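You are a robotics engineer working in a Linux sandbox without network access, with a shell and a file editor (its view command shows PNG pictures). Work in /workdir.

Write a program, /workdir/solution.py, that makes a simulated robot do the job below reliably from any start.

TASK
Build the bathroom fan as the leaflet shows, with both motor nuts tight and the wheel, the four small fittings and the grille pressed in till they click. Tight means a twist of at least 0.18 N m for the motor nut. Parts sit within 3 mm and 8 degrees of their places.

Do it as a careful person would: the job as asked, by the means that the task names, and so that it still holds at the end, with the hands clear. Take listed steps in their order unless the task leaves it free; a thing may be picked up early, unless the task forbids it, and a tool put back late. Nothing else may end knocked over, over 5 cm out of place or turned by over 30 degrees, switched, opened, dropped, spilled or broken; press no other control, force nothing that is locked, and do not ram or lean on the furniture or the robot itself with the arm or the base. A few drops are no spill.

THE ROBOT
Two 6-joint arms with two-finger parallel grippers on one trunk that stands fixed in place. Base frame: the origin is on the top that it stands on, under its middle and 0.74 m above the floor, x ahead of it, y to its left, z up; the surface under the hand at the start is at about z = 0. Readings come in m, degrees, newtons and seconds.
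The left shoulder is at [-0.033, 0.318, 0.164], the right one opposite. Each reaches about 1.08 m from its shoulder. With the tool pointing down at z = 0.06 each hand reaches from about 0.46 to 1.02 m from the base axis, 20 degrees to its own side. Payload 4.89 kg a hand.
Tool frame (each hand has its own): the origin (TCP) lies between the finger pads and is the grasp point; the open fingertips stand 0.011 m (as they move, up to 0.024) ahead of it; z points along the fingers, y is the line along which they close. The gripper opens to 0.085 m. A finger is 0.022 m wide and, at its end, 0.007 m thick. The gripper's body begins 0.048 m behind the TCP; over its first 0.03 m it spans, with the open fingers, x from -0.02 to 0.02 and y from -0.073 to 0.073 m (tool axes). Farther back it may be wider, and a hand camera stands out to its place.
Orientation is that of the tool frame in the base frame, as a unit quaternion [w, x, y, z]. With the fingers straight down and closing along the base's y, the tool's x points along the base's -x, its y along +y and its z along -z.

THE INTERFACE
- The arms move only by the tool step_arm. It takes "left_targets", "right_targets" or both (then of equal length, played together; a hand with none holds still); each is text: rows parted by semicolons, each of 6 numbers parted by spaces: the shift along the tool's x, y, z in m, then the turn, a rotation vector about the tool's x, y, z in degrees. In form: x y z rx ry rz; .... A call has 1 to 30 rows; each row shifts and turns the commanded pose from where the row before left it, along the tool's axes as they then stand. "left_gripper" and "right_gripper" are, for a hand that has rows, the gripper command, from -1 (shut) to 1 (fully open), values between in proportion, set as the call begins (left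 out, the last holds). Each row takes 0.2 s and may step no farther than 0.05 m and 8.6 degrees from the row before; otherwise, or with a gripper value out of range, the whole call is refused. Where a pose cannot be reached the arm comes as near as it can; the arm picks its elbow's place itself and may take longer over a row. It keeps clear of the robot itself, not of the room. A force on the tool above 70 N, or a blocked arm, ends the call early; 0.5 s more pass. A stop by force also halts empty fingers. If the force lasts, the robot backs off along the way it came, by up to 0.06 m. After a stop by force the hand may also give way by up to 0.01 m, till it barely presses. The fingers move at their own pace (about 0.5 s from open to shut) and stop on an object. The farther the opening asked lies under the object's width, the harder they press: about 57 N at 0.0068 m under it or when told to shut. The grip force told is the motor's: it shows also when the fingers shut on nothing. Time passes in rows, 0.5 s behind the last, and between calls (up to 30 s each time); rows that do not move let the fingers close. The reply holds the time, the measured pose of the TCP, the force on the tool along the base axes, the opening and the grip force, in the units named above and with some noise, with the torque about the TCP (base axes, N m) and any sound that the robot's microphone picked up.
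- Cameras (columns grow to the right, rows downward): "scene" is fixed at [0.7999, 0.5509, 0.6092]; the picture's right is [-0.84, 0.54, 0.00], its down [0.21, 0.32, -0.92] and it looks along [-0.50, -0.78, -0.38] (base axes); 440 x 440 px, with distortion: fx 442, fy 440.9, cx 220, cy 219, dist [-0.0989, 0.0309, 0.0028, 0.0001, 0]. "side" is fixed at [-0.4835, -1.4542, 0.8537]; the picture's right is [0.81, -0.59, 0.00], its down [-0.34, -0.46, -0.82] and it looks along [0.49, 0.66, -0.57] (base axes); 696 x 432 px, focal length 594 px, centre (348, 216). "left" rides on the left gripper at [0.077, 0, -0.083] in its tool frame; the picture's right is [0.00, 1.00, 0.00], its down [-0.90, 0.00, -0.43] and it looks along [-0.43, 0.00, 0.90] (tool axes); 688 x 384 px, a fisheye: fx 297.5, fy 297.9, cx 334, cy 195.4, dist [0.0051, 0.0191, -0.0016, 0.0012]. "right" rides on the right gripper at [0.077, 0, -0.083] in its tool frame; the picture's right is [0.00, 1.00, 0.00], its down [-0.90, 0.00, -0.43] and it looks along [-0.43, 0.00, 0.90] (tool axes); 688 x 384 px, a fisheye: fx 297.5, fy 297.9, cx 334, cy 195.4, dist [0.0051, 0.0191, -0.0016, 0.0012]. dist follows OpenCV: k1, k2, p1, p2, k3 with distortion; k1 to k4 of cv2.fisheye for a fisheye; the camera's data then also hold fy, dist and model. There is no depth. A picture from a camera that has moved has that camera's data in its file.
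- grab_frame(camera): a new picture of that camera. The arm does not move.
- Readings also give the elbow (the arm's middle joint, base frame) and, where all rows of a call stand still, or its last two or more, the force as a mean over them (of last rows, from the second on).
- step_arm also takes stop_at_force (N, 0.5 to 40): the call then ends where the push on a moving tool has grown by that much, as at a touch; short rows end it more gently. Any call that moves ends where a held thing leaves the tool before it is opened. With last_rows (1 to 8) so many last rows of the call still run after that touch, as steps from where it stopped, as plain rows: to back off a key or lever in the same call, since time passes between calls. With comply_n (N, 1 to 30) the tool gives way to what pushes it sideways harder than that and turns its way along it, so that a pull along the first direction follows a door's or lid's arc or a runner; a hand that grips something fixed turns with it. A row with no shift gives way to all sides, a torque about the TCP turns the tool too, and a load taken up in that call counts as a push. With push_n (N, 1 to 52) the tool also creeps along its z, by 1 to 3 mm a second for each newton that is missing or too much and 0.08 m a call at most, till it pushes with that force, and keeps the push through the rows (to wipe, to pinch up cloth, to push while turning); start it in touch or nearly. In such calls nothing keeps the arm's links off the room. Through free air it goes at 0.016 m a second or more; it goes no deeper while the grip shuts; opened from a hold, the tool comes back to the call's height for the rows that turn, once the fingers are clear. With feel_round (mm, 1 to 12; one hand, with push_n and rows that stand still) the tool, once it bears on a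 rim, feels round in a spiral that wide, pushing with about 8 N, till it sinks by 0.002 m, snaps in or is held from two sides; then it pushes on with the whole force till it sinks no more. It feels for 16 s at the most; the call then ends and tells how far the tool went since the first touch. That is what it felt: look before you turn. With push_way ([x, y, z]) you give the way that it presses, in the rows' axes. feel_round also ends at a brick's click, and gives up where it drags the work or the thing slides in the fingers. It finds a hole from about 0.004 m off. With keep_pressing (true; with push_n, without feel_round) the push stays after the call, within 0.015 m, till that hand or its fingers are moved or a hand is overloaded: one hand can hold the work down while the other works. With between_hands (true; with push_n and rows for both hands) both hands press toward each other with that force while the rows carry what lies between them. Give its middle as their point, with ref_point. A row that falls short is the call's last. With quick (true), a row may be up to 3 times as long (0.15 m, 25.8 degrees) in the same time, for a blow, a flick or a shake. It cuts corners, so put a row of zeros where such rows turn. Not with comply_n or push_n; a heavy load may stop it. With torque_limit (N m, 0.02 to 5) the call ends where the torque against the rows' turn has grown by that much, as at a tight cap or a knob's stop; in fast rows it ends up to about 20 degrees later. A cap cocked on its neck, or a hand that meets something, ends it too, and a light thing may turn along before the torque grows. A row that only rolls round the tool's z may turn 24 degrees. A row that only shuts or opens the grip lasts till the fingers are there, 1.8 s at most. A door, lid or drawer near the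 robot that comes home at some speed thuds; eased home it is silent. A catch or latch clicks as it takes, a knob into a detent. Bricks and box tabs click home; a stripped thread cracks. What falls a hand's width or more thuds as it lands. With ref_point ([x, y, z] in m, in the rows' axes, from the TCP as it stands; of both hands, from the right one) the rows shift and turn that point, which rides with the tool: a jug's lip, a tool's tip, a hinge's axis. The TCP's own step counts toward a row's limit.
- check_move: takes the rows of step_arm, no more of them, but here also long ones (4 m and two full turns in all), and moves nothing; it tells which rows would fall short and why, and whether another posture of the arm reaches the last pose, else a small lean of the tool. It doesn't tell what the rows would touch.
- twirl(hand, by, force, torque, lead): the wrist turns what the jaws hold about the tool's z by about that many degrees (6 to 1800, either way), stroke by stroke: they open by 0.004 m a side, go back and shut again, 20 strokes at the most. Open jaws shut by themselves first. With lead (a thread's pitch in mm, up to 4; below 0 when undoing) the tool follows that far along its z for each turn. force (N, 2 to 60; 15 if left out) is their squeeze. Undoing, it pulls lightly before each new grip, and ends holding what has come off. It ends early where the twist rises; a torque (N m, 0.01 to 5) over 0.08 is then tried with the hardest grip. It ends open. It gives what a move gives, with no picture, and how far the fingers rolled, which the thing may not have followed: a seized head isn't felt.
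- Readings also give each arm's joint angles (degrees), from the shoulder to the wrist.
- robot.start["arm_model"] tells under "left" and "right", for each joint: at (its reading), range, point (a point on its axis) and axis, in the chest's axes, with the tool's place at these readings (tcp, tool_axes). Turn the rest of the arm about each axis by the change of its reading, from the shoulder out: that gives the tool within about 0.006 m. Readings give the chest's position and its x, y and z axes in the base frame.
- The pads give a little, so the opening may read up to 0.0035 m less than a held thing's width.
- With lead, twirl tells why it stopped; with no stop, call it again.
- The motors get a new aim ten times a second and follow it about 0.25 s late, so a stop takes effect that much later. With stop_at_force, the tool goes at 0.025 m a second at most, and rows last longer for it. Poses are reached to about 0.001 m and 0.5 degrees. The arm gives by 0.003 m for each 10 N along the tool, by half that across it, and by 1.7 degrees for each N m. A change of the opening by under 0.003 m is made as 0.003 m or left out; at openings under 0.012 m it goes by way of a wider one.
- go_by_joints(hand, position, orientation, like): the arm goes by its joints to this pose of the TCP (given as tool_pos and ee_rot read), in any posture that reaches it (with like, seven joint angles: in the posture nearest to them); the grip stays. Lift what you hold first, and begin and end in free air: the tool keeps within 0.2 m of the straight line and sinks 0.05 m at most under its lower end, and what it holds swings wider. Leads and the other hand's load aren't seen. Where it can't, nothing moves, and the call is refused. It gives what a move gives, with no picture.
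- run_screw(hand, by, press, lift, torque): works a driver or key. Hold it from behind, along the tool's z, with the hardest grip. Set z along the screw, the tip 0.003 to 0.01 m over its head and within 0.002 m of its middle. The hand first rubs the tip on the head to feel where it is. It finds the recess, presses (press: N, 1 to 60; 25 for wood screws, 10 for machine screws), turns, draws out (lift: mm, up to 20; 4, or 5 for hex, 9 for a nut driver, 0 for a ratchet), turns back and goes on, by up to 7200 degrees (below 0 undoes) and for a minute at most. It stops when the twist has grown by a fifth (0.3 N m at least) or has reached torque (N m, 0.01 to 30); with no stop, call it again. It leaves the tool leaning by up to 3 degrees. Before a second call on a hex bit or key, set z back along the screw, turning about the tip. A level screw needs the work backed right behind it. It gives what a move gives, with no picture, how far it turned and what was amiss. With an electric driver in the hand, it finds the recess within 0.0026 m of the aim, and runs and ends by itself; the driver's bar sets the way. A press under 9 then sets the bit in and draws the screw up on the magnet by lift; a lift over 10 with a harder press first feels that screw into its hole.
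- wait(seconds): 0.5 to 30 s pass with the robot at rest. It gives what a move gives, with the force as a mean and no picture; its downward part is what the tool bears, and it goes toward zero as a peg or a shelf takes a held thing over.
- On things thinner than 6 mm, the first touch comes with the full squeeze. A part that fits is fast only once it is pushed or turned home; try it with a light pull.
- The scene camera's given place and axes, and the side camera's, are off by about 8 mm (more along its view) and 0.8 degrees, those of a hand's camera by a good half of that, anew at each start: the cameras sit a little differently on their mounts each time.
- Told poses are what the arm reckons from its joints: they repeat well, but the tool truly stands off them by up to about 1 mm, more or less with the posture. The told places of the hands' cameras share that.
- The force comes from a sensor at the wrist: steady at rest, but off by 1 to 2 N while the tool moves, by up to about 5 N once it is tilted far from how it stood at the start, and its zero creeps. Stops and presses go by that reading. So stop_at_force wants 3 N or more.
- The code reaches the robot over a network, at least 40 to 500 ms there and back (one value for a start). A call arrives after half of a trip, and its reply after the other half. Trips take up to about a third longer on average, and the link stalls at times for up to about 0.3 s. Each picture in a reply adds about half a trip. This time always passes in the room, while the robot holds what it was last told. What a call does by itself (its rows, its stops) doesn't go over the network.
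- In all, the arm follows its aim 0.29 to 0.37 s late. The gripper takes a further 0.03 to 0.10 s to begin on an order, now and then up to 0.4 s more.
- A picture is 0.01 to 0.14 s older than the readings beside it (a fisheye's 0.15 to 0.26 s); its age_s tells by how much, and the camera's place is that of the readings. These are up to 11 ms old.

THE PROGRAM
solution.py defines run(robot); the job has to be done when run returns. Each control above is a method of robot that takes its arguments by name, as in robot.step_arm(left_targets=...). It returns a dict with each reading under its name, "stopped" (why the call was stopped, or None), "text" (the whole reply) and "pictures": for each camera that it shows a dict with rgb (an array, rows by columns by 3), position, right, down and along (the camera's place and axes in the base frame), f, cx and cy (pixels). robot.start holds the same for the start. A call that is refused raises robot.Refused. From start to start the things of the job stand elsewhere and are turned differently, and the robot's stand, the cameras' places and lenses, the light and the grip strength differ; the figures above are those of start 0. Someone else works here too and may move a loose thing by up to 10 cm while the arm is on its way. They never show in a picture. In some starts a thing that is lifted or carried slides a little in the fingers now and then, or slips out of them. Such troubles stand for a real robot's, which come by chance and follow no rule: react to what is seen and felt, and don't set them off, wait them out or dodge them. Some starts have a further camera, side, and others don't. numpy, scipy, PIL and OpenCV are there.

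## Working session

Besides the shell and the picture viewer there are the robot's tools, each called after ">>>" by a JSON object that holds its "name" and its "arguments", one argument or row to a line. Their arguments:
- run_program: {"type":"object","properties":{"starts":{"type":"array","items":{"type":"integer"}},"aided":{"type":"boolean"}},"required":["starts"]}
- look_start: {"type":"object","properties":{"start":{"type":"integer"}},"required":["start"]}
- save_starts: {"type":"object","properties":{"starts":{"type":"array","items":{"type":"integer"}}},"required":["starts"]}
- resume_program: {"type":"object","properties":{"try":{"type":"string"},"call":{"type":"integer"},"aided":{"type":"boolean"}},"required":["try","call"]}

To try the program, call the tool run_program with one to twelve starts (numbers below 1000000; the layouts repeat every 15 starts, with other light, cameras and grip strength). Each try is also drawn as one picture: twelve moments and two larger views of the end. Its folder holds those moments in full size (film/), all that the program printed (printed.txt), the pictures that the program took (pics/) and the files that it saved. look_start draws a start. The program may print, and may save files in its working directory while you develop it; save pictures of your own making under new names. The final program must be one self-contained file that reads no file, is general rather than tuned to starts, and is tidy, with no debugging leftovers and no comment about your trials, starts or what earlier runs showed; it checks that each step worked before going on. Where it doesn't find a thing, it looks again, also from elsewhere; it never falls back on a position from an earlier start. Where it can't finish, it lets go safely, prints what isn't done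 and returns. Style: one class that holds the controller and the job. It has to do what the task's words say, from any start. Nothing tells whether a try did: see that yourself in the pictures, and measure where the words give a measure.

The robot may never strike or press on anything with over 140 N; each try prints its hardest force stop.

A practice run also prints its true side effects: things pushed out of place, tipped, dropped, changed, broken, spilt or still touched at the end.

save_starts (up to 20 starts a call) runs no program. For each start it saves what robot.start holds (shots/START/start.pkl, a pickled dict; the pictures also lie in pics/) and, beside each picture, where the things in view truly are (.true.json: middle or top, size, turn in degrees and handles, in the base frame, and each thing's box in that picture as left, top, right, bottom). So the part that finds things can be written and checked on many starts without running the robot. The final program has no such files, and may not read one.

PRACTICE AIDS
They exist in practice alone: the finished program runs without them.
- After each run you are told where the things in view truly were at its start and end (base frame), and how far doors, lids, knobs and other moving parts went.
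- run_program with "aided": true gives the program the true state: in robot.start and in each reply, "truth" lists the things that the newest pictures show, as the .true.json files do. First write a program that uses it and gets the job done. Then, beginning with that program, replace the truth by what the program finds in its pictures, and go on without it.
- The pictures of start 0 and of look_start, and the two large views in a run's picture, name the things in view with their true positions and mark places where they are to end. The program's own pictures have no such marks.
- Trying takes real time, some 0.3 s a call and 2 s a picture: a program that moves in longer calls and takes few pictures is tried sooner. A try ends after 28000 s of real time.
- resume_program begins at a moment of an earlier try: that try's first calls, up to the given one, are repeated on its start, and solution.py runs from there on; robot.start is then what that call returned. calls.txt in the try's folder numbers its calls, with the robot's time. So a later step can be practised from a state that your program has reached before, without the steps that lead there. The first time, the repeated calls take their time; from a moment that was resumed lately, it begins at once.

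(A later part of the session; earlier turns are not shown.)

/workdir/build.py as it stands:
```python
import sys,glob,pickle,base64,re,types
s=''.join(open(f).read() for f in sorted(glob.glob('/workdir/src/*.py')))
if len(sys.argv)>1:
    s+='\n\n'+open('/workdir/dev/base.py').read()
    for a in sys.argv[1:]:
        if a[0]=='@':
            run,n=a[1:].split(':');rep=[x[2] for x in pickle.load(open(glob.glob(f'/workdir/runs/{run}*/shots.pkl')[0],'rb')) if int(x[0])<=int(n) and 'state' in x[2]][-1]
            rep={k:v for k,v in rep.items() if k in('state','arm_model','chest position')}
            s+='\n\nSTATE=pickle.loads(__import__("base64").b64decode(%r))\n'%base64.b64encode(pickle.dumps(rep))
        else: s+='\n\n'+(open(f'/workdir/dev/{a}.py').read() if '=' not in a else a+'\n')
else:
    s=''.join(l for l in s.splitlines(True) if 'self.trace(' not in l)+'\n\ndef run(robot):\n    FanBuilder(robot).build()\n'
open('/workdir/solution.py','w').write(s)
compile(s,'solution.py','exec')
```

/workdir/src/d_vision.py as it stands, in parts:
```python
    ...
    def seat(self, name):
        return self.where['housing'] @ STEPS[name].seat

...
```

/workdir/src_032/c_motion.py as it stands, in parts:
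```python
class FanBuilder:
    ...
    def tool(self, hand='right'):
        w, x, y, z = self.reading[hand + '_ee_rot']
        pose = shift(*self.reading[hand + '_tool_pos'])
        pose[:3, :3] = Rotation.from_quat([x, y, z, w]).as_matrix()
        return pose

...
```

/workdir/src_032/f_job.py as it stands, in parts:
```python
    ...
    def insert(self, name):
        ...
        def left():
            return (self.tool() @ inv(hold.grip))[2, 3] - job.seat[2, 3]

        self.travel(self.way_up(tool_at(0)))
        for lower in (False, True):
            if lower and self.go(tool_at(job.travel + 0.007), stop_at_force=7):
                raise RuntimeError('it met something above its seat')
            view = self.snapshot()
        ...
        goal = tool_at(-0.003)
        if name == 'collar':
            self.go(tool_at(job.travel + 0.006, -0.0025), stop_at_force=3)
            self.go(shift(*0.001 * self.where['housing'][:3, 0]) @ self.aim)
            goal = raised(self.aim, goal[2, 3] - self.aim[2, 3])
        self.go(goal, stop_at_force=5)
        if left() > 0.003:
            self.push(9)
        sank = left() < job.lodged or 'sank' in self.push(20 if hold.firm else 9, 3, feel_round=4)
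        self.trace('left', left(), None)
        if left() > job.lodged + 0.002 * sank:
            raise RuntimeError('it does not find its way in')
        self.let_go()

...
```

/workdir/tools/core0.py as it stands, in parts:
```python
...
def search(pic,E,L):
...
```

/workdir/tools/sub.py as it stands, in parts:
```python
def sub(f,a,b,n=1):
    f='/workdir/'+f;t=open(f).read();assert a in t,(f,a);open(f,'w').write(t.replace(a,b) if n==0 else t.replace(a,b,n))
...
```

>>> {"name": "run_program", "arguments": {
  "starts": [102,96,49,78,95,100,94,90],
  "aided": true
}}

```text
start 102: the program ran to its end; ended at 930 s after 662 calls; force stops 0; side effects: none; picture: runs/034_start102/film.png
truly, at the start (base frame, m): fan housing middle [0.293, -0.583, 0.041], turned -161.0 degrees; motor mount middle [0.138, -0.256, 0.006], turned 50.0 degrees; fan motor middle [0.325, -0.855, 0.038], turned -90.0 degrees; motor mount middle [0.132, -0.133, 0.006], turned -79.0 degrees; duct collar middle [0.462, -0.975, 0.051], turned -66.0 degrees; motor nut middle [0.073, -0.255, 0.008], turned 145.0 degrees; motor capacitor middle [0.355, -0.993, 0.019], turned -3.0 degrees; motor nut middle [0.233, -0.39, 0.014], turned -90.0 degrees; blower wheel middle [0.432, -0.825, 0.019], turned -90.0 degrees; fan grille middle [0.383, -0.3, 0.023], turned -90.0 degrees; fan receptacle middle [0.273, -0.78, 0.016], turned 109.0 degrees; cable gland middle [0.124, -0.866, 0.014], turned 47.0 degrees; humidity sensor middle [0.234, -0.992, 0.016], turned -42.0 degrees; fan parts board middle [0.35, -0.89, 0.006], turned -90.0 degrees
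truly, at the end (base frame, m): fan housing middle [0.293, -0.582, 0.041], turned -161.0 degrees; fan motor middle [0.297, -0.581, 0.04], turned 19.0 degrees; motor mount middle [0.355, -0.562, 0.026], turned -164.0 degrees; duct collar middle [0.181, -0.62, 0.048], turned -161.0 degrees; motor nut middle [0.356, -0.561, 0.042], turned 61.0 degrees; motor capacitor middle [0.376, -0.629, 0.059], turned 83.0 degrees; motor nut middle [0.238, -0.601, 0.042], turned -131.0 degrees; blower wheel middle [0.297, -0.581, 0.067], turned -83.0 degrees; fan grille middle [0.297, -0.581, 0.092], turned -161.0 degrees; fan receptacle middle [0.332, -0.496, 0.055], turned 19.0 degrees; cable gland middle [0.218, -0.534, 0.054], turned -129.0 degrees; humidity sensor middle [0.262, -0.667, 0.056], turned 19.0 degrees; fan grille board middle [0.35, -0.3, 0.006], turned -90.0 degrees; fan leaflet middle [0.636, -0.594, 0.133], turned -89.0 degrees; fan parts board middle [0.35, -0.89, 0.006], turned -90.0 degrees; orange crew t-shirt middle [0.192, 0.143, 0.044], its own corners (two of the hem, then the upper outer ends) [[0.098, 0.135, 0.003], [0.202, 0.162, 0.002], [0.111, 0.014, 0.012], [0.123, 0.202, 0.001]], the middle of its top edge [0.302, 0.111, 0.004], 12% lying open
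The fan is built.

start 96: the program ran to its end; ended at 843 s after 547 calls; force stops 0; side effects: none; picture: runs/034_start96/film.png
truly, at the start (base frame, m): fan housing middle [0.357, -0.603, 0.041], turned 151.0 degrees; motor mount middle [0.097, -0.281, 0.006], turned -108.0 degrees; fan motor middle [0.325, -0.855, 0.038], turned -90.0 degrees; motor mount middle [0.216, -0.136, 0.006], turned 100.0 degrees; duct collar middle [0.416, -0.974, 0.051], turned 1.0 degrees; motor nut middle [0.063, -0.194, 0.008], turned 177.0 degrees; motor capacitor middle [0.334, -1.004, 0.019], turned 40.0 degrees; motor nut middle [0.233, -0.39, 0.014], turned -90.0 degrees; blower wheel middle [0.434, -0.859, 0.019], turned 92.0 degrees; fan grille middle [0.383, -0.3, 0.023], turned -90.0 degrees; fan receptacle middle [0.242, -0.805, 0.021], turned -90.0 degrees; cable gland middle [0.169, -0.895, 0.014], turned -75.0 degrees; humidity sensor middle [0.25, -1.003, 0.016], turned 1.0 degrees; fan parts board middle [0.35, -0.89, 0.006], turned -90.0 degrees
truly, at the end (base frame, m): fan housing middle [0.357, -0.603, 0.041], turned 151.0 degrees; motor mount middle [0.306, -0.576, 0.026], turned 177.0 degrees; fan motor middle [0.361, -0.606, 0.04], turned -29.0 degrees; motor mount middle [0.415, -0.635, 0.026], turned -5.0 degrees; duct collar middle [0.254, -0.546, 0.048], turned 151.0 degrees; motor nut middle [0.415, -0.635, 0.042], turned 96.0 degrees; motor capacitor middle [0.379, -0.696, 0.059], turned 86.0 degrees; motor nut middle [0.306, -0.575, 0.042], turned -157.0 degrees; blower wheel middle [0.361, -0.606, 0.067], turned 93.0 degrees; fan grille middle [0.361, -0.605, 0.092], turned 151.0 degrees; fan receptacle middle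 [0.447, -0.573, 0.055], turned 151.0 degrees; cable gland middle [0.342, -0.515, 0.054], turned -151.0 degrees; humidity sensor middle [0.274, -0.638, 0.056], turned -29.0 degrees; fan leaflet middle [0.629, -0.557, 0.133], turned -92.0 degrees; fan parts board middle [0.35, -0.89, 0.006], turned -90.0 degrees; fan grille board middle [0.35, -0.3, 0.006], turned -90.0 degrees
The fan is built.

start 49: the program ran to its end; ended at 978 s after 580 calls; force stops 0; side effects: none; picture: runs/034_start49/film.png
truly, at the start (base frame, m): fan housing middle [0.304, -0.58, 0.041], turned 168.0 degrees; motor mount middle [0.245, -0.334, 0.012], turned -18.0 degrees; fan motor middle [0.325, -0.855, 0.038], turned -90.0 degrees; motor mount middle [0.271, -0.143, 0.006], turned 65.0 degrees; duct collar middle [0.423, -0.99, 0.051], turned -67.0 degrees; motor nut middle [0.081, -0.281, 0.008], turned -176.0 degrees; motor capacitor middle [0.281, -0.985, 0.019], turned 47.0 degrees; motor nut middle [0.233, -0.39, 0.014], turned -90.0 degrees; blower wheel middle [0.436, -0.81, 0.019], turned 101.0 degrees; fan grille middle [0.383, -0.3, 0.023], turned -90.0 degrees; fan receptacle middle [0.272, -0.808, 0.016], turned -58.0 degrees; cable gland middle [0.131, -0.864, 0.014], turned -53.0 degrees; humidity sensor middle [0.242, -0.97, 0.022], turned -90.0 degrees; fan parts board middle [0.35, -0.89, 0.006], turned -90.0 degrees; orange crew t-shirt middle [0.192, 0.143, 0.044], its own corners (two of the hem, then the upper outer ends) [[0.098, 0.135, 0.003], [0.202, 0.162, 0.002], [0.111, 0.014, 0.012], [0.123, 0.202, 0.001]], the middle of its top edge [0.302, 0.111, 0.004], 12% lying open; fan grille board middle [0.35, -0.3, 0.006], turned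 -90.0 degrees
truly, at the end (base frame, m): fan housing middle [0.303, -0.581, 0.041], turned 167.0 degrees; motor mount middle [0.368, -0.596, 0.026], turned -61.0 degrees; fan motor middle [0.306, -0.582, 0.04], turned -12.0 degrees; motor mount middle [0.246, -0.568, 0.026], turned -51.0 degrees; duct collar middle [0.188, -0.555, 0.048], turned 167.0 degrees; motor nut middle [0.368, -0.596, 0.042], turned 56.0 degrees; motor capacitor middle [0.35, -0.664, 0.059], turned -77.0 degrees; motor nut middle [0.247, -0.569, 0.042], turned -143.0 degrees; blower wheel middle [0.306, -0.582, 0.067], turned 88.0 degrees; fan grille middle [0.307, -0.582, 0.092], turned 167.0 degrees; fan receptacle middle [0.381, -0.527, 0.055], turned -13.0 degrees; cable gland middle [0.264, -0.501, 0.054], turned -97.0 degrees; humidity sensor middle [0.233, -0.637, 0.056], turned 167.0 degrees; fan leaflet middle [0.627, -0.593, 0.133], turned -91.0 degrees; fan grille board middle [0.35, -0.3, 0.006], turned -90.0 degrees; fan parts board middle [0.35, -0.89, 0.006], turned -90.0 degrees
receptacle: it has left the fingers
grille: it does not find its way in
The fan is built.

start 78: the program ran to its end; ended at 968 s after 566 calls; force stops 0; side effects: none; picture: runs/034_start78/film.png
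truly, at the start (base frame, m): fan housing middle [0.334, -0.601, 0.041], turned 24.0 degrees; motor mount middle [0.139, -0.232, 0.006], turned 101.0 degrees; fan motor middle [0.325, -0.855, 0.038], turned -90.0 degrees; motor mount middle [0.254, -0.141, 0.006], turned -61.0 degrees; duct collar middle [0.453, -0.975, 0.051], turned 70.0 degrees; motor nut middle [0.185, -0.312, 0.008], turned 155.0 degrees; motor capacitor middle [0.344, -0.981, 0.019], turned 123.0 degrees; motor nut middle [0.233, -0.39, 0.014], turned -90.0 degrees; blower wheel middle [0.432, -0.825, 0.019], turned -90.0 degrees; fan grille middle [0.383, -0.3, 0.023], turned -90.0 degrees; fan receptacle middle [0.242, -0.805, 0.021], turned -90.0 degrees; cable gland middle [0.128, -0.917, 0.014], turned -32.0 degrees; humidity sensor middle [0.28, -0.97, 0.016], turned -90.0 degrees; fan parts board middle [0.35, -0.89, 0.006], turned -90.0 degrees; orange crew t-shirt middle [0.192, 0.143, 0.044], its own corners (two of the hem, then the upper outer ends) [[0.098, 0.135, 0.003], [0.202, 0.162, 0.002], [0.111, 0.014, 0.012], [0.123, 0.202, 0.001]], the middle of its top edge [0.302, 0.111, 0.004], 12% lying open; fan grille board middle [0.35, -0.3, 0.006], turned -90.0 degrees
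truly, at the end (base frame, m): fan housing middle [0.333, -0.601, 0.041], turned 23.0 degrees; motor mount middle [0.386, -0.578, 0.026], turned 57.0 degrees; fan motor middle [0.329, -0.603, 0.04], turned 24.0 degrees; motor mount middle [0.272, -0.627, 0.026], turned -140.0 degrees; duct collar middle [0.441, -0.553, 0.048], turned 23.0 degrees; motor nut middle [0.386, -0.578, 0.042], turned 140.0 degrees; motor capacitor middle [0.247, -0.563, 0.059], turned -108.0 degrees; motor nut middle [0.273, -0.627, 0.042], turned -121.0 degrees; blower wheel middle [0.329, -0.603, 0.067], turned -95.0 degrees; fan grille middle [0.329, -0.603, 0.092], turned -157.0 degrees; fan receptacle middle [0.302, -0.691, 0.055], turned -157.0 degrees; cable gland middle [0.412, -0.643, 0.054], turned -22.0 degrees; humidity sensor middle [0.357, -0.514, 0.056], turned 23.0 degrees; fan leaflet middle [0.623, -0.565, 0.133], turned -89.0 degrees; fan parts board middle [0.35, -0.89, 0.006], turned -90.0 degrees; fan grille board middle [0.353, -0.3, 0.006], turned -90.0 degrees
wheel: it has left the fingers
The fan is built.

start 95: the program ran to its end; ended at 1008 s after 640 calls; force stops 0; side effects: none; picture: runs/034_start95/film.png
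truly, at the start (base frame, m): fan housing middle [0.355, -0.595, 0.041], turned 150.0 degrees; motor mount middle [0.126, -0.295, 0.006], turned 92.0 degrees; fan motor middle [0.325, -0.855, 0.038], turned -90.0 degrees; motor mount middle [0.265, -0.147, 0.006], turned 105.0 degrees; duct collar middle [0.438, -0.96, 0.051], turned 27.0 degrees; motor nut middle [0.065, -0.302, 0.008], turned -29.0 degrees; motor capacitor middle [0.355, -0.982, 0.019], turned 118.0 degrees; motor nut middle [0.233, -0.39, 0.014], turned -90.0 degrees; blower wheel middle [0.432, -0.825, 0.019], turned -90.0 degrees; fan grille middle [0.383, -0.3, 0.023], turned -90.0 degrees; fan receptacle middle [0.303, -0.972, 0.016], turned 24.0 degrees; cable gland middle [0.229, -0.902, 0.02], turned -171.0 degrees; humidity sensor middle [0.242, -0.97, 0.022], turned -90.0 degrees; fan parts board middle [0.35, -0.89, 0.006], turned -90.0 degrees; orange crew t-shirt middle [0.192, 0.143, 0.044], its own corners (two of the hem, then the upper outer ends) [[0.098, 0.135, 0.003], [0.202, 0.162, 0.002], [0.111, 0.014, 0.012], [0.123, 0.202, 0.001]], the middle of its top edge [0.302, 0.111, 0.004], 12% lying open; fan grille board middle [0.35, -0.3, 0.006], turned -90.0 degrees
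truly, at the end (base frame, m): fan housing middle [0.356, -0.595, 0.041], turned 150.0 degrees; motor mount middle [0.413, -0.628, 0.026], turned -172.0 degrees; fan motor middle [0.359, -0.597, 0.04], turned -30.0 degrees; motor mount middle [0.305, -0.566, 0.026], turned -29.0 degrees; duct collar middle [0.253, -0.537, 0.048], turned 150.0 degrees; motor nut middle [0.413, -0.628, 0.042], turned -158.0 degrees; motor capacitor middle [0.377, -0.688, 0.059], turned 69.0 degrees; motor nut middle [0.306, -0.566, 0.042], turned -160.0 degrees; blower wheel middle [0.359, -0.597, 0.067], turned -90.0 degrees; fan grille middle [0.359, -0.597, 0.092], turned 150.0 degrees; fan receptacle middle [0.446, -0.566, 0.055], turned -29.0 degrees; cable gland middle [0.342, -0.506, 0.054], turned 129.0 degrees; humidity sensor middle [0.273, -0.628, 0.056], turned -30.0 degrees; fan leaflet middle [0.621, -0.584, 0.133], turned -90.0 degrees; fan parts board middle [0.35, -0.89, 0.006], turned -90.0 degrees; fan grille board middle [0.35, -0.3, 0.006], turned -90.0 degrees
nut 1: it has left the fingers
nut 1: it has left the fingers
The fan is built.

start 100: the program ran to its end; ended at 885 s after 579 calls; force stops 0; side effects: none; picture: runs/034_start100/film.png
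truly, at the start (base frame, m): fan housing middle [0.312, -0.601, 0.041], turned -22.0 degrees; motor mount middle [0.251, -0.195, 0.012], turned -7.0 degrees; fan motor middle [0.328, -0.87, 0.038], turned -89.0 degrees; motor mount middle [0.124, -0.169, 0.006], turned -88.0 degrees; duct collar middle [0.452, -0.999, 0.051], turned -110.0 degrees; motor nut middle [0.123, -0.248, 0.008], turned 159.0 degrees; motor capacitor middle [0.309, -0.987, 0.019], turned -94.0 degrees; motor nut middle [0.231, -0.363, 0.014], turned -148.0 degrees; blower wheel middle [0.435, -0.838, 0.019], turned -89.0 degrees; fan grille middle [0.383, -0.3, 0.023], turned -90.0 degrees; fan receptacle middle [0.244, -0.823, 0.021], turned -89.0 degrees; cable gland middle [0.169, -0.914, 0.014], turned 76.0 degrees; humidity sensor middle [0.248, -0.987, 0.022], turned -89.0 degrees; fan parts board middle [0.354, -0.905, 0.006], turned -89.0 degrees; fan grille board middle [0.35, -0.3, 0.006], turned -90.0 degrees
truly, at the end (base frame, m): fan housing middle [0.311, -0.6, 0.041], turned -22.0 degrees; motor mount middle [0.249, -0.575, 0.026], turned -54.0 degrees; fan motor middle [0.307, -0.599, 0.04], turned -22.0 degrees; motor mount middle [0.364, -0.622, 0.026], turned -126.0 degrees; duct collar middle [0.42, -0.646, 0.048], turned -22.0 degrees; motor nut middle [0.364, -0.623, 0.042], turned -176.0 degrees; motor capacitor middle [0.279, -0.511, 0.059], turned -128.0 degrees; motor nut middle [0.25, -0.575, 0.042], turned 150.0 degrees; blower wheel middle [0.307, -0.599, 0.067], turned -96.0 degrees; fan grille middle [0.307, -0.599, 0.092], turned 157.0 degrees; fan receptacle middle [0.225, -0.641, 0.055], turned 157.0 degrees; cable gland middle [0.336, -0.686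, 0.054], turned 39.0 degrees; humidity sensor middle [0.389, -0.557, 0.056], turned 158.0 degrees; fan leaflet middle [0.622, -0.577, 0.133], turned -90.0 degrees; fan grille board middle [0.35, -0.3, 0.006], turned -90.0 degrees; fan parts board middle [0.354, -0.905, 0.006], turned -89.0 degrees
nut 2: it has left the fingers
nut 2: it has left the fingers
The fan is built.

start 94: the program ran to its end; ended at 1150 s after 574 calls; force stops 0; side effects: none; picture: runs/034_start94/film.png
truly, at the start (base frame, m): fan housing middle [0.304, -0.58, 0.041], turned 168.0 degrees; motor mount middle [0.245, -0.334, 0.012], turned -18.0 degrees; fan motor middle [0.325, -0.855, 0.038], turned -90.0 degrees; motor mount middle [0.271, -0.143, 0.006], turned 65.0 degrees; duct collar middle [0.423, -0.99, 0.051], turned -67.0 degrees; motor nut middle [0.081, -0.28, 0.008], turned -176.0 degrees; motor capacitor middle [0.281, -0.985, 0.019], turned 47.0 degrees; motor nut middle [0.233, -0.39, 0.014], turned -90.0 degrees; blower wheel middle [0.436, -0.81, 0.019], turned 101.0 degrees; fan grille middle [0.383, -0.3, 0.023], turned -90.0 degrees; fan receptacle middle [0.272, -0.808, 0.016], turned -57.0 degrees; cable gland middle [0.132, -0.864, 0.014], turned -53.0 degrees; humidity sensor middle [0.242, -0.97, 0.022], turned -90.0 degrees; fan parts board middle [0.35, -0.89, 0.006], turned -90.0 degrees; fan grille board middle [0.35, -0.3, 0.006], turned -90.0 degrees; orange crew t-shirt middle [0.192, 0.143, 0.044], its own corners (two of the hem, then the upper outer ends) [[0.098, 0.135, 0.003], [0.202, 0.162, 0.002], [0.111, 0.014, 0.012], [0.123, 0.202, 0.001]], the middle of its top edge [0.302, 0.111, 0.004], 12% lying open
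truly, at the end (base frame, m): fan housing middle [0.303, -0.579, 0.041], turned 168.0 degrees; motor mount middle [0.368, -0.593, 0.026], turned -60.0 degrees; fan motor middle [0.307, -0.579, 0.04], turned -13.0 degrees; motor mount middle [0.247, -0.567, 0.026], turned -42.0 degrees; duct collar middle [0.188, -0.553, 0.048], turned 168.0 degrees; motor nut middle [0.246, -0.566, 0.042], turned 53.0 degrees; motor capacitor middle [0.351, -0.661, 0.059], turned -77.0 degrees; motor nut middle [0.368, -0.593, 0.042], turned -127.0 degrees; blower wheel middle [0.307, -0.579, 0.067], turned 104.0 degrees; fan grille middle [0.307, -0.58, 0.092], turned 168.0 degrees; fan receptacle middle [0.38, -0.524, 0.055], turned -12.0 degrees; cable gland middle [0.263, -0.498, 0.054], turned -103.0 degrees; humidity sensor middle [0.233, -0.635, 0.056], turned 168.0 degrees; fan leaflet middle [0.627, -0.593, 0.133], turned -91.0 degrees; fan grille board middle [0.35, -0.3, 0.006], turned -90.0 degrees; fan parts board middle [0.35, -0.89, 0.006], turned -90.0 degrees
grille: it has left the fingers
The fan is built.

start 90: the program ran to its end; ended at 823 s after 511 calls; force stops 0; side effects: none; picture: runs/034_start90/film.png
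truly, at the start (base frame, m): fan housing middle [0.35, -0.568, 0.041], turned -86.0 degrees; motor mount middle [0.095, -0.319, 0.006], turned -152.0 degrees; fan motor middle [0.325, -0.855, 0.038], turned -90.0 degrees; motor mount middle [0.083, -0.178, 0.006], turned 159.0 degrees; duct collar middle [0.44, -0.949, 0.051], turned -124.0 degrees; motor nut middle [0.265, -0.13, 0.008], turned -90.0 degrees; motor capacitor middle [0.308, -0.976, 0.019], turned -60.0 degrees; motor nut middle [0.233, -0.373, 0.014], turned 159.0 degrees; blower wheel middle [0.432, -0.825, 0.019], turned -90.0 degrees; fan grille middle [0.383, -0.3, 0.023], turned -90.0 degrees; fan receptacle middle [0.242, -0.805, 0.021], turned -90.0 degrees; cable gland middle [0.147, -0.971, 0.014], turned 29.0 degrees; humidity sensor middle [0.242, -0.97, 0.022], turned -90.0 degrees; fan parts board middle [0.35, -0.89, 0.006], turned -90.0 degrees
truly, at the end (base frame, m): fan housing middle [0.35, -0.568, 0.041], turned -86.0 degrees; fan motor middle [0.349, -0.564, 0.04], turned -86.0 degrees; motor mount middle [0.353, -0.625, 0.026], turned 13.0 degrees; duct collar middle [0.356, -0.686, 0.048], turned -86.0 degrees; motor nut middle [0.345, -0.502, 0.042], turned -140.0 degrees; motor capacitor middle [0.416, -0.499, 0.059], turned 14.0 degrees; motor nut middle [0.353, -0.625, 0.042], turned 47.0 degrees; blower wheel middle [0.349, -0.564, 0.067], turned -87.0 degrees; fan grille middle [0.349, -0.564, 0.092], turned -87.0 degrees; fan receptacle middle [0.276, -0.508, 0.055], turned -86.0 degrees; cable gland middle [0.283, -0.628, 0.054], turned 77.0 degrees; humidity sensor middle [0.423, -0.619, 0.056], turned -86.0 degrees; fan leaflet middle [0.618, -0.555, 0.133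], turned -89.0 degrees; fan grille board middle [0.35, -0.3, 0.006], turned -90.0 degrees; fan parts board middle [0.35, -0.89, 0.006], turned -90.0 degrees; orange crew t-shirt middle [0.192, 0.143, 0.044], its own corners (two of the hem, then the upper outer ends) [[0.098, 0.135, 0.003], [0.202, 0.162, 0.002], [0.111, 0.014, 0.012], [0.123, 0.202, 0.001]], the middle of its top edge [0.302, 0.111, 0.004], 12% lying open
The fan is built.
```

```bash
cd /workdir && cp -r src src_034; for r in 031 034; do echo run $r; for f in runs/${r}_start*/log.txt; do echo -n "$(echo $f | cut -d/ -f2): "; awk '/^=====/{n=$2} /feel_round/{printf "%s ", n} END{print ""}' $f; done; done; sed -n '/===== grille/,$p' runs/034_start49/log.txt | cut -c1-260 | sed -n 1,75p
```

```text
run 031
031_start48: capacitor 
031_start57: gland receptacle 
031_start63: capacitor collar 
031_start74: receptacle capacitor 
031_start78: collar 
031_start83: 
031_start87: capacitor 
031_start90: capacitor capacitor capacitor 
run 034
034_start100: 
034_start102: 
034_start49: grille 
034_start78: 
034_start90: 
034_start94: collar 
034_start95: 
034_start96: 
===== grille cpu 104
527 check every row is in reach
528 t892 R x11 {'right_gripper': 1.0} [316.2 -555.7 155.4] yaw 35.6 z[-0.21 -0.15 -0.97] F [-0.4 0.1 -0.2] Tz 0.01 g 85.1/0
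529 pic right 
530 check every row is in reach
531 t896 R x13 {'right_gripper': 1.0} [283.4 -569.2 197.8] yaw -54.5 z[0.01 -0.00 -1.00] F [-0.4 0.3 -0.6] Tz 0.01 g 85.1/0
532 pic right 
533 check every row is in reach
534 t901 R x14 {'right_gripper': 1.0} [257.2 -608.1 147.4] yaw -134.3 z[0.24 0.25 -0.94] F [0.0 -0.4 -0.2] Tz 0.03 g 85.1/0
535 pic right 
536 check every row is in reach
537 t906 R x14 {'right_gripper': 1.0} [276.7 -570.3 168.4] yaw -204.1 z[0.09 -0.04 -1.00] F [-0.6 0.1 -0.1] Tz 0.02 g 85.1/0
538 pic right 
   >> housing 0.8108 [303.5 -579.6 41.0] tilt 0 yaw 167.6 | err [-0.5 -0.6 0.0] tilt 0 yaw 168.0
539 check every row is in reach
540 check every row is in reach
541 t915 R x30 {'right_gripper': 0.224} [385.0 -299.4 95.4] yaw 0.0 z[0.01 0.00 -1.00] F [-0.1 -0.3 0.1] Tz 0.01 g 52.5/0
542 pic right 
   >> grille 0.7591 [383.2 -300.1 22.5] tilt 0 yaw 89.9 | err [0.2 -0.1 -0.5] tilt 0 yaw -90.0
543 check every row is in reach
544 check every row is in reach
545 t917 R x1 {'right_gripper': 0.224} [384.2 -300.4 94.9] yaw 0.0 z[0.01 0.00 -1.00] F [-0.1 0.2 0.2] Tz 0.03 g 52.5/0
546 t918 R x1  [383.4 -300.1 95.0] yaw 0.0 z[0.01 0.00 -1.00] F [0.0 -0.1 0.0] Tz 0.02 g 52.5/0
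547 t921 R x2 {'stop_at_force': 6} [383.2 -300.0 44.4] yaw 0.0 z[0.01 0.00 -1.00] F [-0.1 0.0 -0.1] Tz 0.02 g 52.5/0
548 t923 R x1 {'right_gripper': -0.247} [383.1 -300.0 44.5] yaw 0.0 z[0.01 0.00 -1.00] F [0.0 0.4 -0.4] Tz 0.01 g 39.9/44
549 pic right 
   >> load 0.956 [382.7 -299.8 22.9] tilt 0 yaw 89.9 slid [0.5 0.2 -0.6] | err [-0.3 0.2 -0.1] tilt 0 yaw -90.0
550 t925 R x1 {'stop_at_force': 12} [383.0 -300.1 52.4] yaw 0.0 z[0.01 0.00 -1.00] F [-0.2 0.3 -2.4] Tz 0.00 g 39.9/44
551 t927 R x3  [383.3 -300.1 160.1] yaw 0.0 z[0.01 0.00 -1.00] F [-0.3 0.3 -2.2] Tz 0.00 g 39.9/44
552 check every row is in reach
553 t931 R x15  [307.3 -581.2 159.7] yaw -102.2 z[0.00 -0.01 -1.00] F [0.1 0.2 -2.2] Tz 0.01 g 39.9/44
554 pic right 
   >> load 0.6631 [308.6 -581.0 137.1] tilt 2 yaw -12.5 slid [0.1 1.0 1.1] | err [0.6 -1.0 5.1] tilt 0 yaw 168.0
   >> load 0.6669 [308.4 -580.9 136.9] tilt 2 yaw -12.5 slid [0.2 0.8 1.3] | err [0.4 -0.9 4.9] tilt 0 yaw 168.0
555 t934 R x1 {'stop_at_force': 7} [307.2 -580.7 128.1] yaw -102.1 z[-0.02 0.02 -1.00] F [-0.1 0.5 -2.2] Tz 0.03 g 39.9/44
556 pic right 
   >> load 0.7989 [308.4 -580.1 106.1] tilt 1 yaw -12.5 slid [0.0 0.4 -0.7] | err [1.4 -0.1 6.1] tilt 1 yaw 168.0
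557 t936 R x1  [306.7 -581.2 126.1] yaw -102.1 z[-0.03 0.01 -1.00] F [0.0 0.3 -2.2] Tz 0.02 g 39.9/44
558 t937 R x1 {'stop_at_force': 5} [307.5 -581.5 122.3] yaw -102.1 z[-0.02 0.01 -1.00] F [1.2 0.4 -0.4] Tz 0.01 g 39.9/44 stopped in row 1 (right hand): TOUCH
559 t939 R x4 {'push_n': 9, 'push_way': [-0.0091, 0.0308, 0.9995]} [307.4 -581.4 120.6] yaw -102.1 z[-0.01 0.01 -1.00] F [2.2 1.5 4.2] Tz 0.02 g 39.9/44
560 t947 R x3 {'push_n': 20, 'push_way': [-0.0091, 0.0308, 0.9995], 'feel_round': 4} [307.0 -583.9 119.5] yaw -102.3 z[-0.01 0.01 -1.00] F [2.5 -0.5 2.0] Tz -0.18 g 39.9/44 the right tool went since the first touch: [-0.0003, -0.0022, -0.0014] heard: snap stop
   >> left 0.006033 
   >> grille TROUBLE it does not find its way in 0 
561 t948 R x1 {'stop_at_force': 15} [307.0 -583.0 119.3] yaw -102.3 z[-0.01 0.01 -1.00] F [-2.5 2.7 -3.9] Tz -0.31 g 39.9/44 stopped in row 1 (right hand): TOUCH
562 t950 R x1 {'right_gripper': 0.129} [307.4 -583.7 120.0] yaw -102.3 z[-0.01 0.01 -1.00] F [-0.2 -0.1 -0.2] Tz 0.00 g 47.9/0
563 t951 R x1  [307.3 -583.4 146.0] yaw -102.3 z[-0.01 0.01 -1.00] F [-0.2 0.3 -0.1] Tz -0.01 g 47.9/0
564 check every row is in reach
565 t956 R x16 {'right_gripper': 1.0} [278.7 -583.1 147.7] yaw -3.4 z[0.17 -0.01 -0.98] F [0.6 -0.1 -0.1] Tz 0.02 g 85.1/0
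566 pic right 
567 check every row is in reach
568 t960 R x12 {'right_gripper': 1.0} [290.3 -560.9 147.3] yaw -53.3 z[0.11 -0.14 -0.99] F [-0.1 0.2 0.0] Tz 0.02 g 85.1/0
569 pic right 
   >> grille sought 0.3409 
   >> grille seated 0.9349 [307.3 -581.8 92.4] tilt 0 yaw 167.4 | err [0.3 0.2 0.4] tilt 0 yaw 167.0
570 check every row is in reach
571 t966 R x3  [307.7 -581.5 140.9] yaw -53.4 z[0.00 0.00 -1.00] F [0.1 0.2 0.3] Tz 0.01 g 85.1/0
572 t968 R x1 {'right_gripper': -0.388} [308.2 -581.6 140.8] yaw -53.4 z[0.00 0.00 -1.00] F [-0.3 0.3 0.0] Tz 0.01 g 26.4/0
573 t969 R x1  [308.2 -581.6 140.8] yaw -53.4 z[0.00 0.00 -1.00] F [-0.3 0.3 0.0] Tz 0.01 g 26.4/0
574 t970 R x1  [308.2 -580.2 140.9] yaw -53.4 z[0.00 0.00 -1.00] F [-0.2 0.1 0.1] Tz 0.01 g 26.4/0
575 t971 R x1 {'stop_at_force': 5} [308.3 -580.2 132.2] yaw -53.4 z[0.00 0.00 -1.00] F [0.1 -0.1 1.2] Tz 0.00 g 26.1/0 stopped in row 1 (right hand): TOUCH
   >> touch 0.0004653 
576 t973 R x5 {'push_n': 20, 'push_way': [0.0, -0.0, 1.0]} [308.1 -580.5 131.9] yaw -53.4 z[-0.01 0.00 -1.00] F [-2.8 4.7 19.5] Tz -0.04 g 26.7/2
   >> pressed 0.0001653 
577 t974 R x1  [308.0 -580.5 144.3] yaw -53.4 z[-0.00 0.00 -1.00] F [0.0 0.3 -0.3] Tz 0.01 g 26.4/0
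578 t975 R x1 {'stop_at_force': 15} [308.0 -580.4 144.4] yaw -53.4 z[-0.00 0.00 -1.00] F [-0.3 -0.2 -0.4] Tz 0.01 g 26.4/0
579 t977 R x2  [308.1 -580.4 204.0] yaw -53.4 z[-0.01 0.00 -1.00] F [-0.5 0.0 -0.1] Tz -0.01 g 26.4/0
580 t978 R x1 {'right_gripper': 1.0} [308.2 -580.4 204.0] yaw -53.4 z[-0.00 0.00 -1.00] F [-0.4 0.2 0.0] Tz -0.01 g 85.1/0
```

```bash
cd /workdir && sed -n '/===== collar/,/===== grille/p' runs/034_start94/log.txt | cut -c1-230 | tail -26; echo; grep -h ">> load" runs/034_start*/log.txt | python3 -c "
import sys,re,numpy as np
E=[];S=[]
for l in sys.stdin:
    m=re.search(r'load (\S+) .*slid \[(.*?)\] \| err \[(.*?)\]',l)
    if m: S.append(list(map(float,m[2].split())));E.append([float(m[1])]+list(map(float,m[3].split())))
E=np.array(E);S=np.array(S);print(len(E),'xy err pct',np.percentile(np.hypot(E[:,1],E[:,2]),[50,90,99]),'z',np.percentile(abs(E[:,3]),[50,90,99]),'side slid',np.percentile(abs(S[:,1]),[50,90,99]))
"; for f in runs/034_start*/log.txt; do awk -v f=$(echo $f | cut -d/ -f2) '/^=====/{n=$2} />> load/{s=$0; sub(/.*err \[/,"",s); split(s,a,/[] ]/); if (a[3]>2.5||a[3]<-2.5) print f,n,$0}' $f; done | cut -c1-170
```

```text
485 t969 R x20  [178.9 -551.6 221.4] yaw -192.1 z[-0.17 0.03 -0.99] F [0.1 -0.2 0.4] Tz 0.01 g 7.9/52
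486 pic right 
   >> load 0.7702 [182.0 -552.6 163.8] tilt 2 yaw 168.0 slid [-0.7 -0.1 2.7] | err [0.0 -0.6 -0.2] tilt 3 yaw 168.0
   >> housing 0.8654 [303.1 -579.0 41.0] tilt 0 yaw 167.7 | err [0.1 -0.0 0.0] tilt 0 yaw 168.0
487 t973 R x2 {'stop_at_force': 7} [177.7 -550.8 169.8] yaw -192.1 z[-0.14 0.02 -0.99] F [0.1 -0.2 0.7] Tz 0.03 g 7.9/52
488 pic right 
   >> load 0.9084 [182.7 -552.3 112.9] tilt 1 yaw 167.8 slid [0.1 -0.2 -0.6] | err [-0.3 -0.3 -0.1] tilt 1 yaw 168.0
   >> housing 0.8547 [302.7 -579.1 41.0] tilt 0 yaw 167.7 | err [-0.3 -0.1 0.0] tilt 0 yaw 168.0
489 t976 R x1  [177.4 -551.6 167.5] yaw -192.1 z[-0.12 0.02 -0.99] F [0.1 -0.1 0.6] Tz 0.04 g 7.9/52
490 t978 R x1 {'stop_at_force': 3} [183.6 -552.5 167.4] yaw -192.1 z[-0.13 0.03 -0.99] F [-2.3 1.0 1.1] Tz 0.04 g 7.9/51
491 t979 R x1  [183.3 -552.4 167.2] yaw -192.1 z[-0.12 0.03 -0.99] F [-1.1 0.4 1.2] Tz 0.03 g 7.9/51
492 t982 R x2 {'stop_at_force': 5} [183.2 -552.3 115.6] yaw -192.1 z[-0.12 0.02 -0.99] F [0.1 -0.2 0.9] Tz 0.01 g 7.9/52 right hand out of reach, approached as far as the arm can: row 2 (row 2: the arm would meet the robot's body;
493 t984 R x4 {'push_n': 9, 'push_way': [0.1251, -0.0016, 0.9921]} [183.1 -552.0 114.4] yaw -192.1 z[-0.12 0.02 -0.99] F [0.3 -0.3 0.8] Tz 0.02 g 7.9/52 right hand out of reach, approached as far as the arm can: row 1 (row 1: the 
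494 t997 R x3 {'push_n': 20, 'push_way': [0.1251, -0.0016, 0.9921], 'feel_round': 4} [183.1 -552.2 111.1] yaw -192.1 z[-0.12 0.02 -0.99] F [0.4 -0.5 0.7] Tz 0.02 g 7.9/52 right hand out of reach, approached as far as the arm can: 
   >> left 0.006765 
495 t999 R x1 {'right_gripper': -0.624} [183.1 -552.2 111.0] yaw -192.1 z[-0.12 0.02 -0.99] F [0.3 -0.5 1.3] Tz 0.02 g 16.1/0
496 check right hand would fall short: row 6, 7, 8 (row 6: joint 6 at its end (1 is at the shoulder); short by 0.007 m and 14.0 degrees; another posture of the 
497 check every row is in reach
498 t1001 R x1  [183.3 -551.9 146.8] yaw -192.1 z[-0.12 0.02 -0.99] F [0.0 -0.5 0.9] Tz 0.00 g 16.1/0
499 t1008 R x26 {'right_gripper': -1.0} [175.1 -549.2 133.3] yaw -27.1 z[-0.16 0.08 -0.98] F [0.0 -0.7 1.1] Tz 0.01 g 0.0/42
500 t1010 R x1 {'stop_at_force': 5} [174.5 -549.5 118.3] yaw -27.2 z[-0.15 0.08 -0.98] F [-0.4 -0.1 2.1] Tz 0.02 g 0.0/42 stopped in row 1 (right hand): TOUCH
   >> touch 0.000241 
501 t1012 R x5 {'push_n': 15, 'push_way': [-0.1736, -0.0, 0.9848]} [174.5 -549.5 118.2] yaw -27.2 z[-0.15 0.08 -0.98] F [-1.8 3.7 13.4] Tz 0.04 g 0.0/42
   >> pressed 0.000141 
502 t1013 R x1  [174.6 -549.7 146.7] yaw -27.2 z[-0.16 0.08 -0.98] F [0.0 -0.5 1.1] Tz 0.00 g 0.0/42
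===== grille cpu 101

336 xy err pct [0.70355339 1.36014705 2.00396369] z [0.4   1.    2.425] side slid [0.1 0.4 0.6]
034_start49 grille    >> load 0.6631 [308.6 -581.0 137.1] tilt 2 yaw -12.5 slid [0.1 1.0 1.1] | err [0.6 -1.0 5.1] tilt 0 yaw 168.0
034_start49 grille    >> load 0.6669 [308.4 -580.9 136.9] tilt 2 yaw -12.5 slid [0.2 0.8 1.3] | err [0.4 -0.9 4.9] tilt 0 yaw 168.0
034_start49 grille    >> load 0.7989 [308.4 -580.1 106.1] tilt 1 yaw -12.5 slid [0.0 0.4 -0.7] | err [1.4 -0.1 6.1] tilt 1 yaw 168.0
034_start90 receptacle    >> load 0.9931 [275.1 -508.4 72.6] tilt 0 yaw 93.2 slid [0.9 -0.1 -1.0] | err [-0.9 -0.4 2.6] tilt 0 yaw -87.0
```

```bash
cd /workdir && export OMP_NUM_THREADS=1 && for f in runs/03[14]_start*/log.txt runs/025_start*/log.txt; do awk '/^=====/{n=$2} /heard:/{s=$0; sub(/.*heard: /,"",s); split(s,a," "); print n, a[1]}' $f; done | sort | uniq -c
python3 - <<'EOF'
exec(open('/workdir/tools/sub.py').read())
sub('src/f_job.py','''            return (self.tool() @ inv(hold.grip))[2, 3] - job.seat[2, 3]

''','''            return (self.tool() @ inv(hold.grip))[2, 3] - job.seat[2, 3]

        def lodged(slack=0.0):
            return left() < job.lodged + slack or job.clicks and 'snap' in self.heard

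''')
sub('src/f_job.py',"sank = left() < job.lodged or 'sank'","sank = lodged() or 'sank'")
sub('src/f_job.py',"if left() > job.lodged + 0.002 * sank:","if not lodged(0.002 * sank):")
EOF
diff -r src_032 src; python3 build.py j && timeout 560 python3 tools/mock.py 9 2>&1 | tail -3; grep TROUBLE runs/mock9/log.txt
```

```text
     27 capacitor snap
      3 capacitor thud
     27 gland snap
      1 gland thud
     27 grille snap
      1 grille thud
      3 nut thud
     27 receptacle snap
      1 receptacle thud
      1 receptacle thud,
     27 sensor snap
     27 wheel snap
diff -r src_032/d_vision.py src/d_vision.py
5c5,6
<         """A picture from the right hand, with the colour cast taken out and the fingers and their load marked."""
---
>         """A picture from the right hand, with the colour cast taken out and the fingers and their load marked.
>         The camera's place is reckoned from the tool's readings, since the hand is steered by those."""
8,9c9,11
<         told = camera_pose(picture)
<         view = Record(image=picture['rgb'].astype(np.float32), told=told, tool=told @ inv(self.eye), gap=self.gap(),
---
>         tool = camera_pose(picture) @ inv(self.eye)
>         tool[:3, 3] = self.tool()[:3, 3]
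>         view = Record(image=picture['rgb'].astype(np.float32), tool=tool, gap=self.gap(),
25c27
<         view.pose = view.told @ self.mounting
---
>         view.pose = view.tool @ self.eye @ self.mounting
diff -r src_032/f_job.py src/f_job.py
95a96,98
>         def lodged(slack=0.0):
>             return left() < job.lodged + slack or job.clicks and 'snap' in self.heard
> 
116c119
<         sank = left() < job.lodged or 'sank' in self.push(20 if hold.firm else 9, 3, feel_round=4)
---
>         sank = lodged() or 'sank' in self.push(20 if hold.firm else 9, 3, feel_round=4)
118c121
<         if left() > job.lodged + 0.002 * sank:
---
>         if not lodged(0.002 * sank):
The fan is built.
```

```bash
cd /workdir && python3 build.py && cp -r src src_035 && md5sum solution.py && grep -n "trace\|truth\|open(\|pickle" solution.py; grep -n "#" solution.py; awk 'length>120' solution.py | wc -l; python3 -m pyflakes solution.py 2>&1 | head
```

```text
ed870a6872467e196d7a57fdcdc83bd5  solution.py
87:# ---- solid models
138:SHADOW = (0.56, 0.5, 0.4)  # what is left of a colour where only the table lights it
206:# Further grips for a big part that has fallen over: the handle, the axis to close along, the bite and the width.
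216:GIVE = 0.0003  # m that the arm yields to each newton
217:TIGHT = 0.22  # N m, with a margin over the 0.18 that a nut needs
222:SLANTING = (-10, 50, 35)  # leans at which the camera sees a thing's side as well as its top
224:BENCH = Record(low=(-0.02, -1.1), high=(0.52, -0.02))  # where things are laid out
225:TABLE = Record(low=(-0.08, -1.14), high=(0.72, 0.0))  # where a dropped thing may end up
331:# ---- pictures of the models
533:    # ---- the arm
740:    # ---- seeing
1150:    # ---- planning
1339:    # ---- the job
0
python3.13: No module named pyflakes
```

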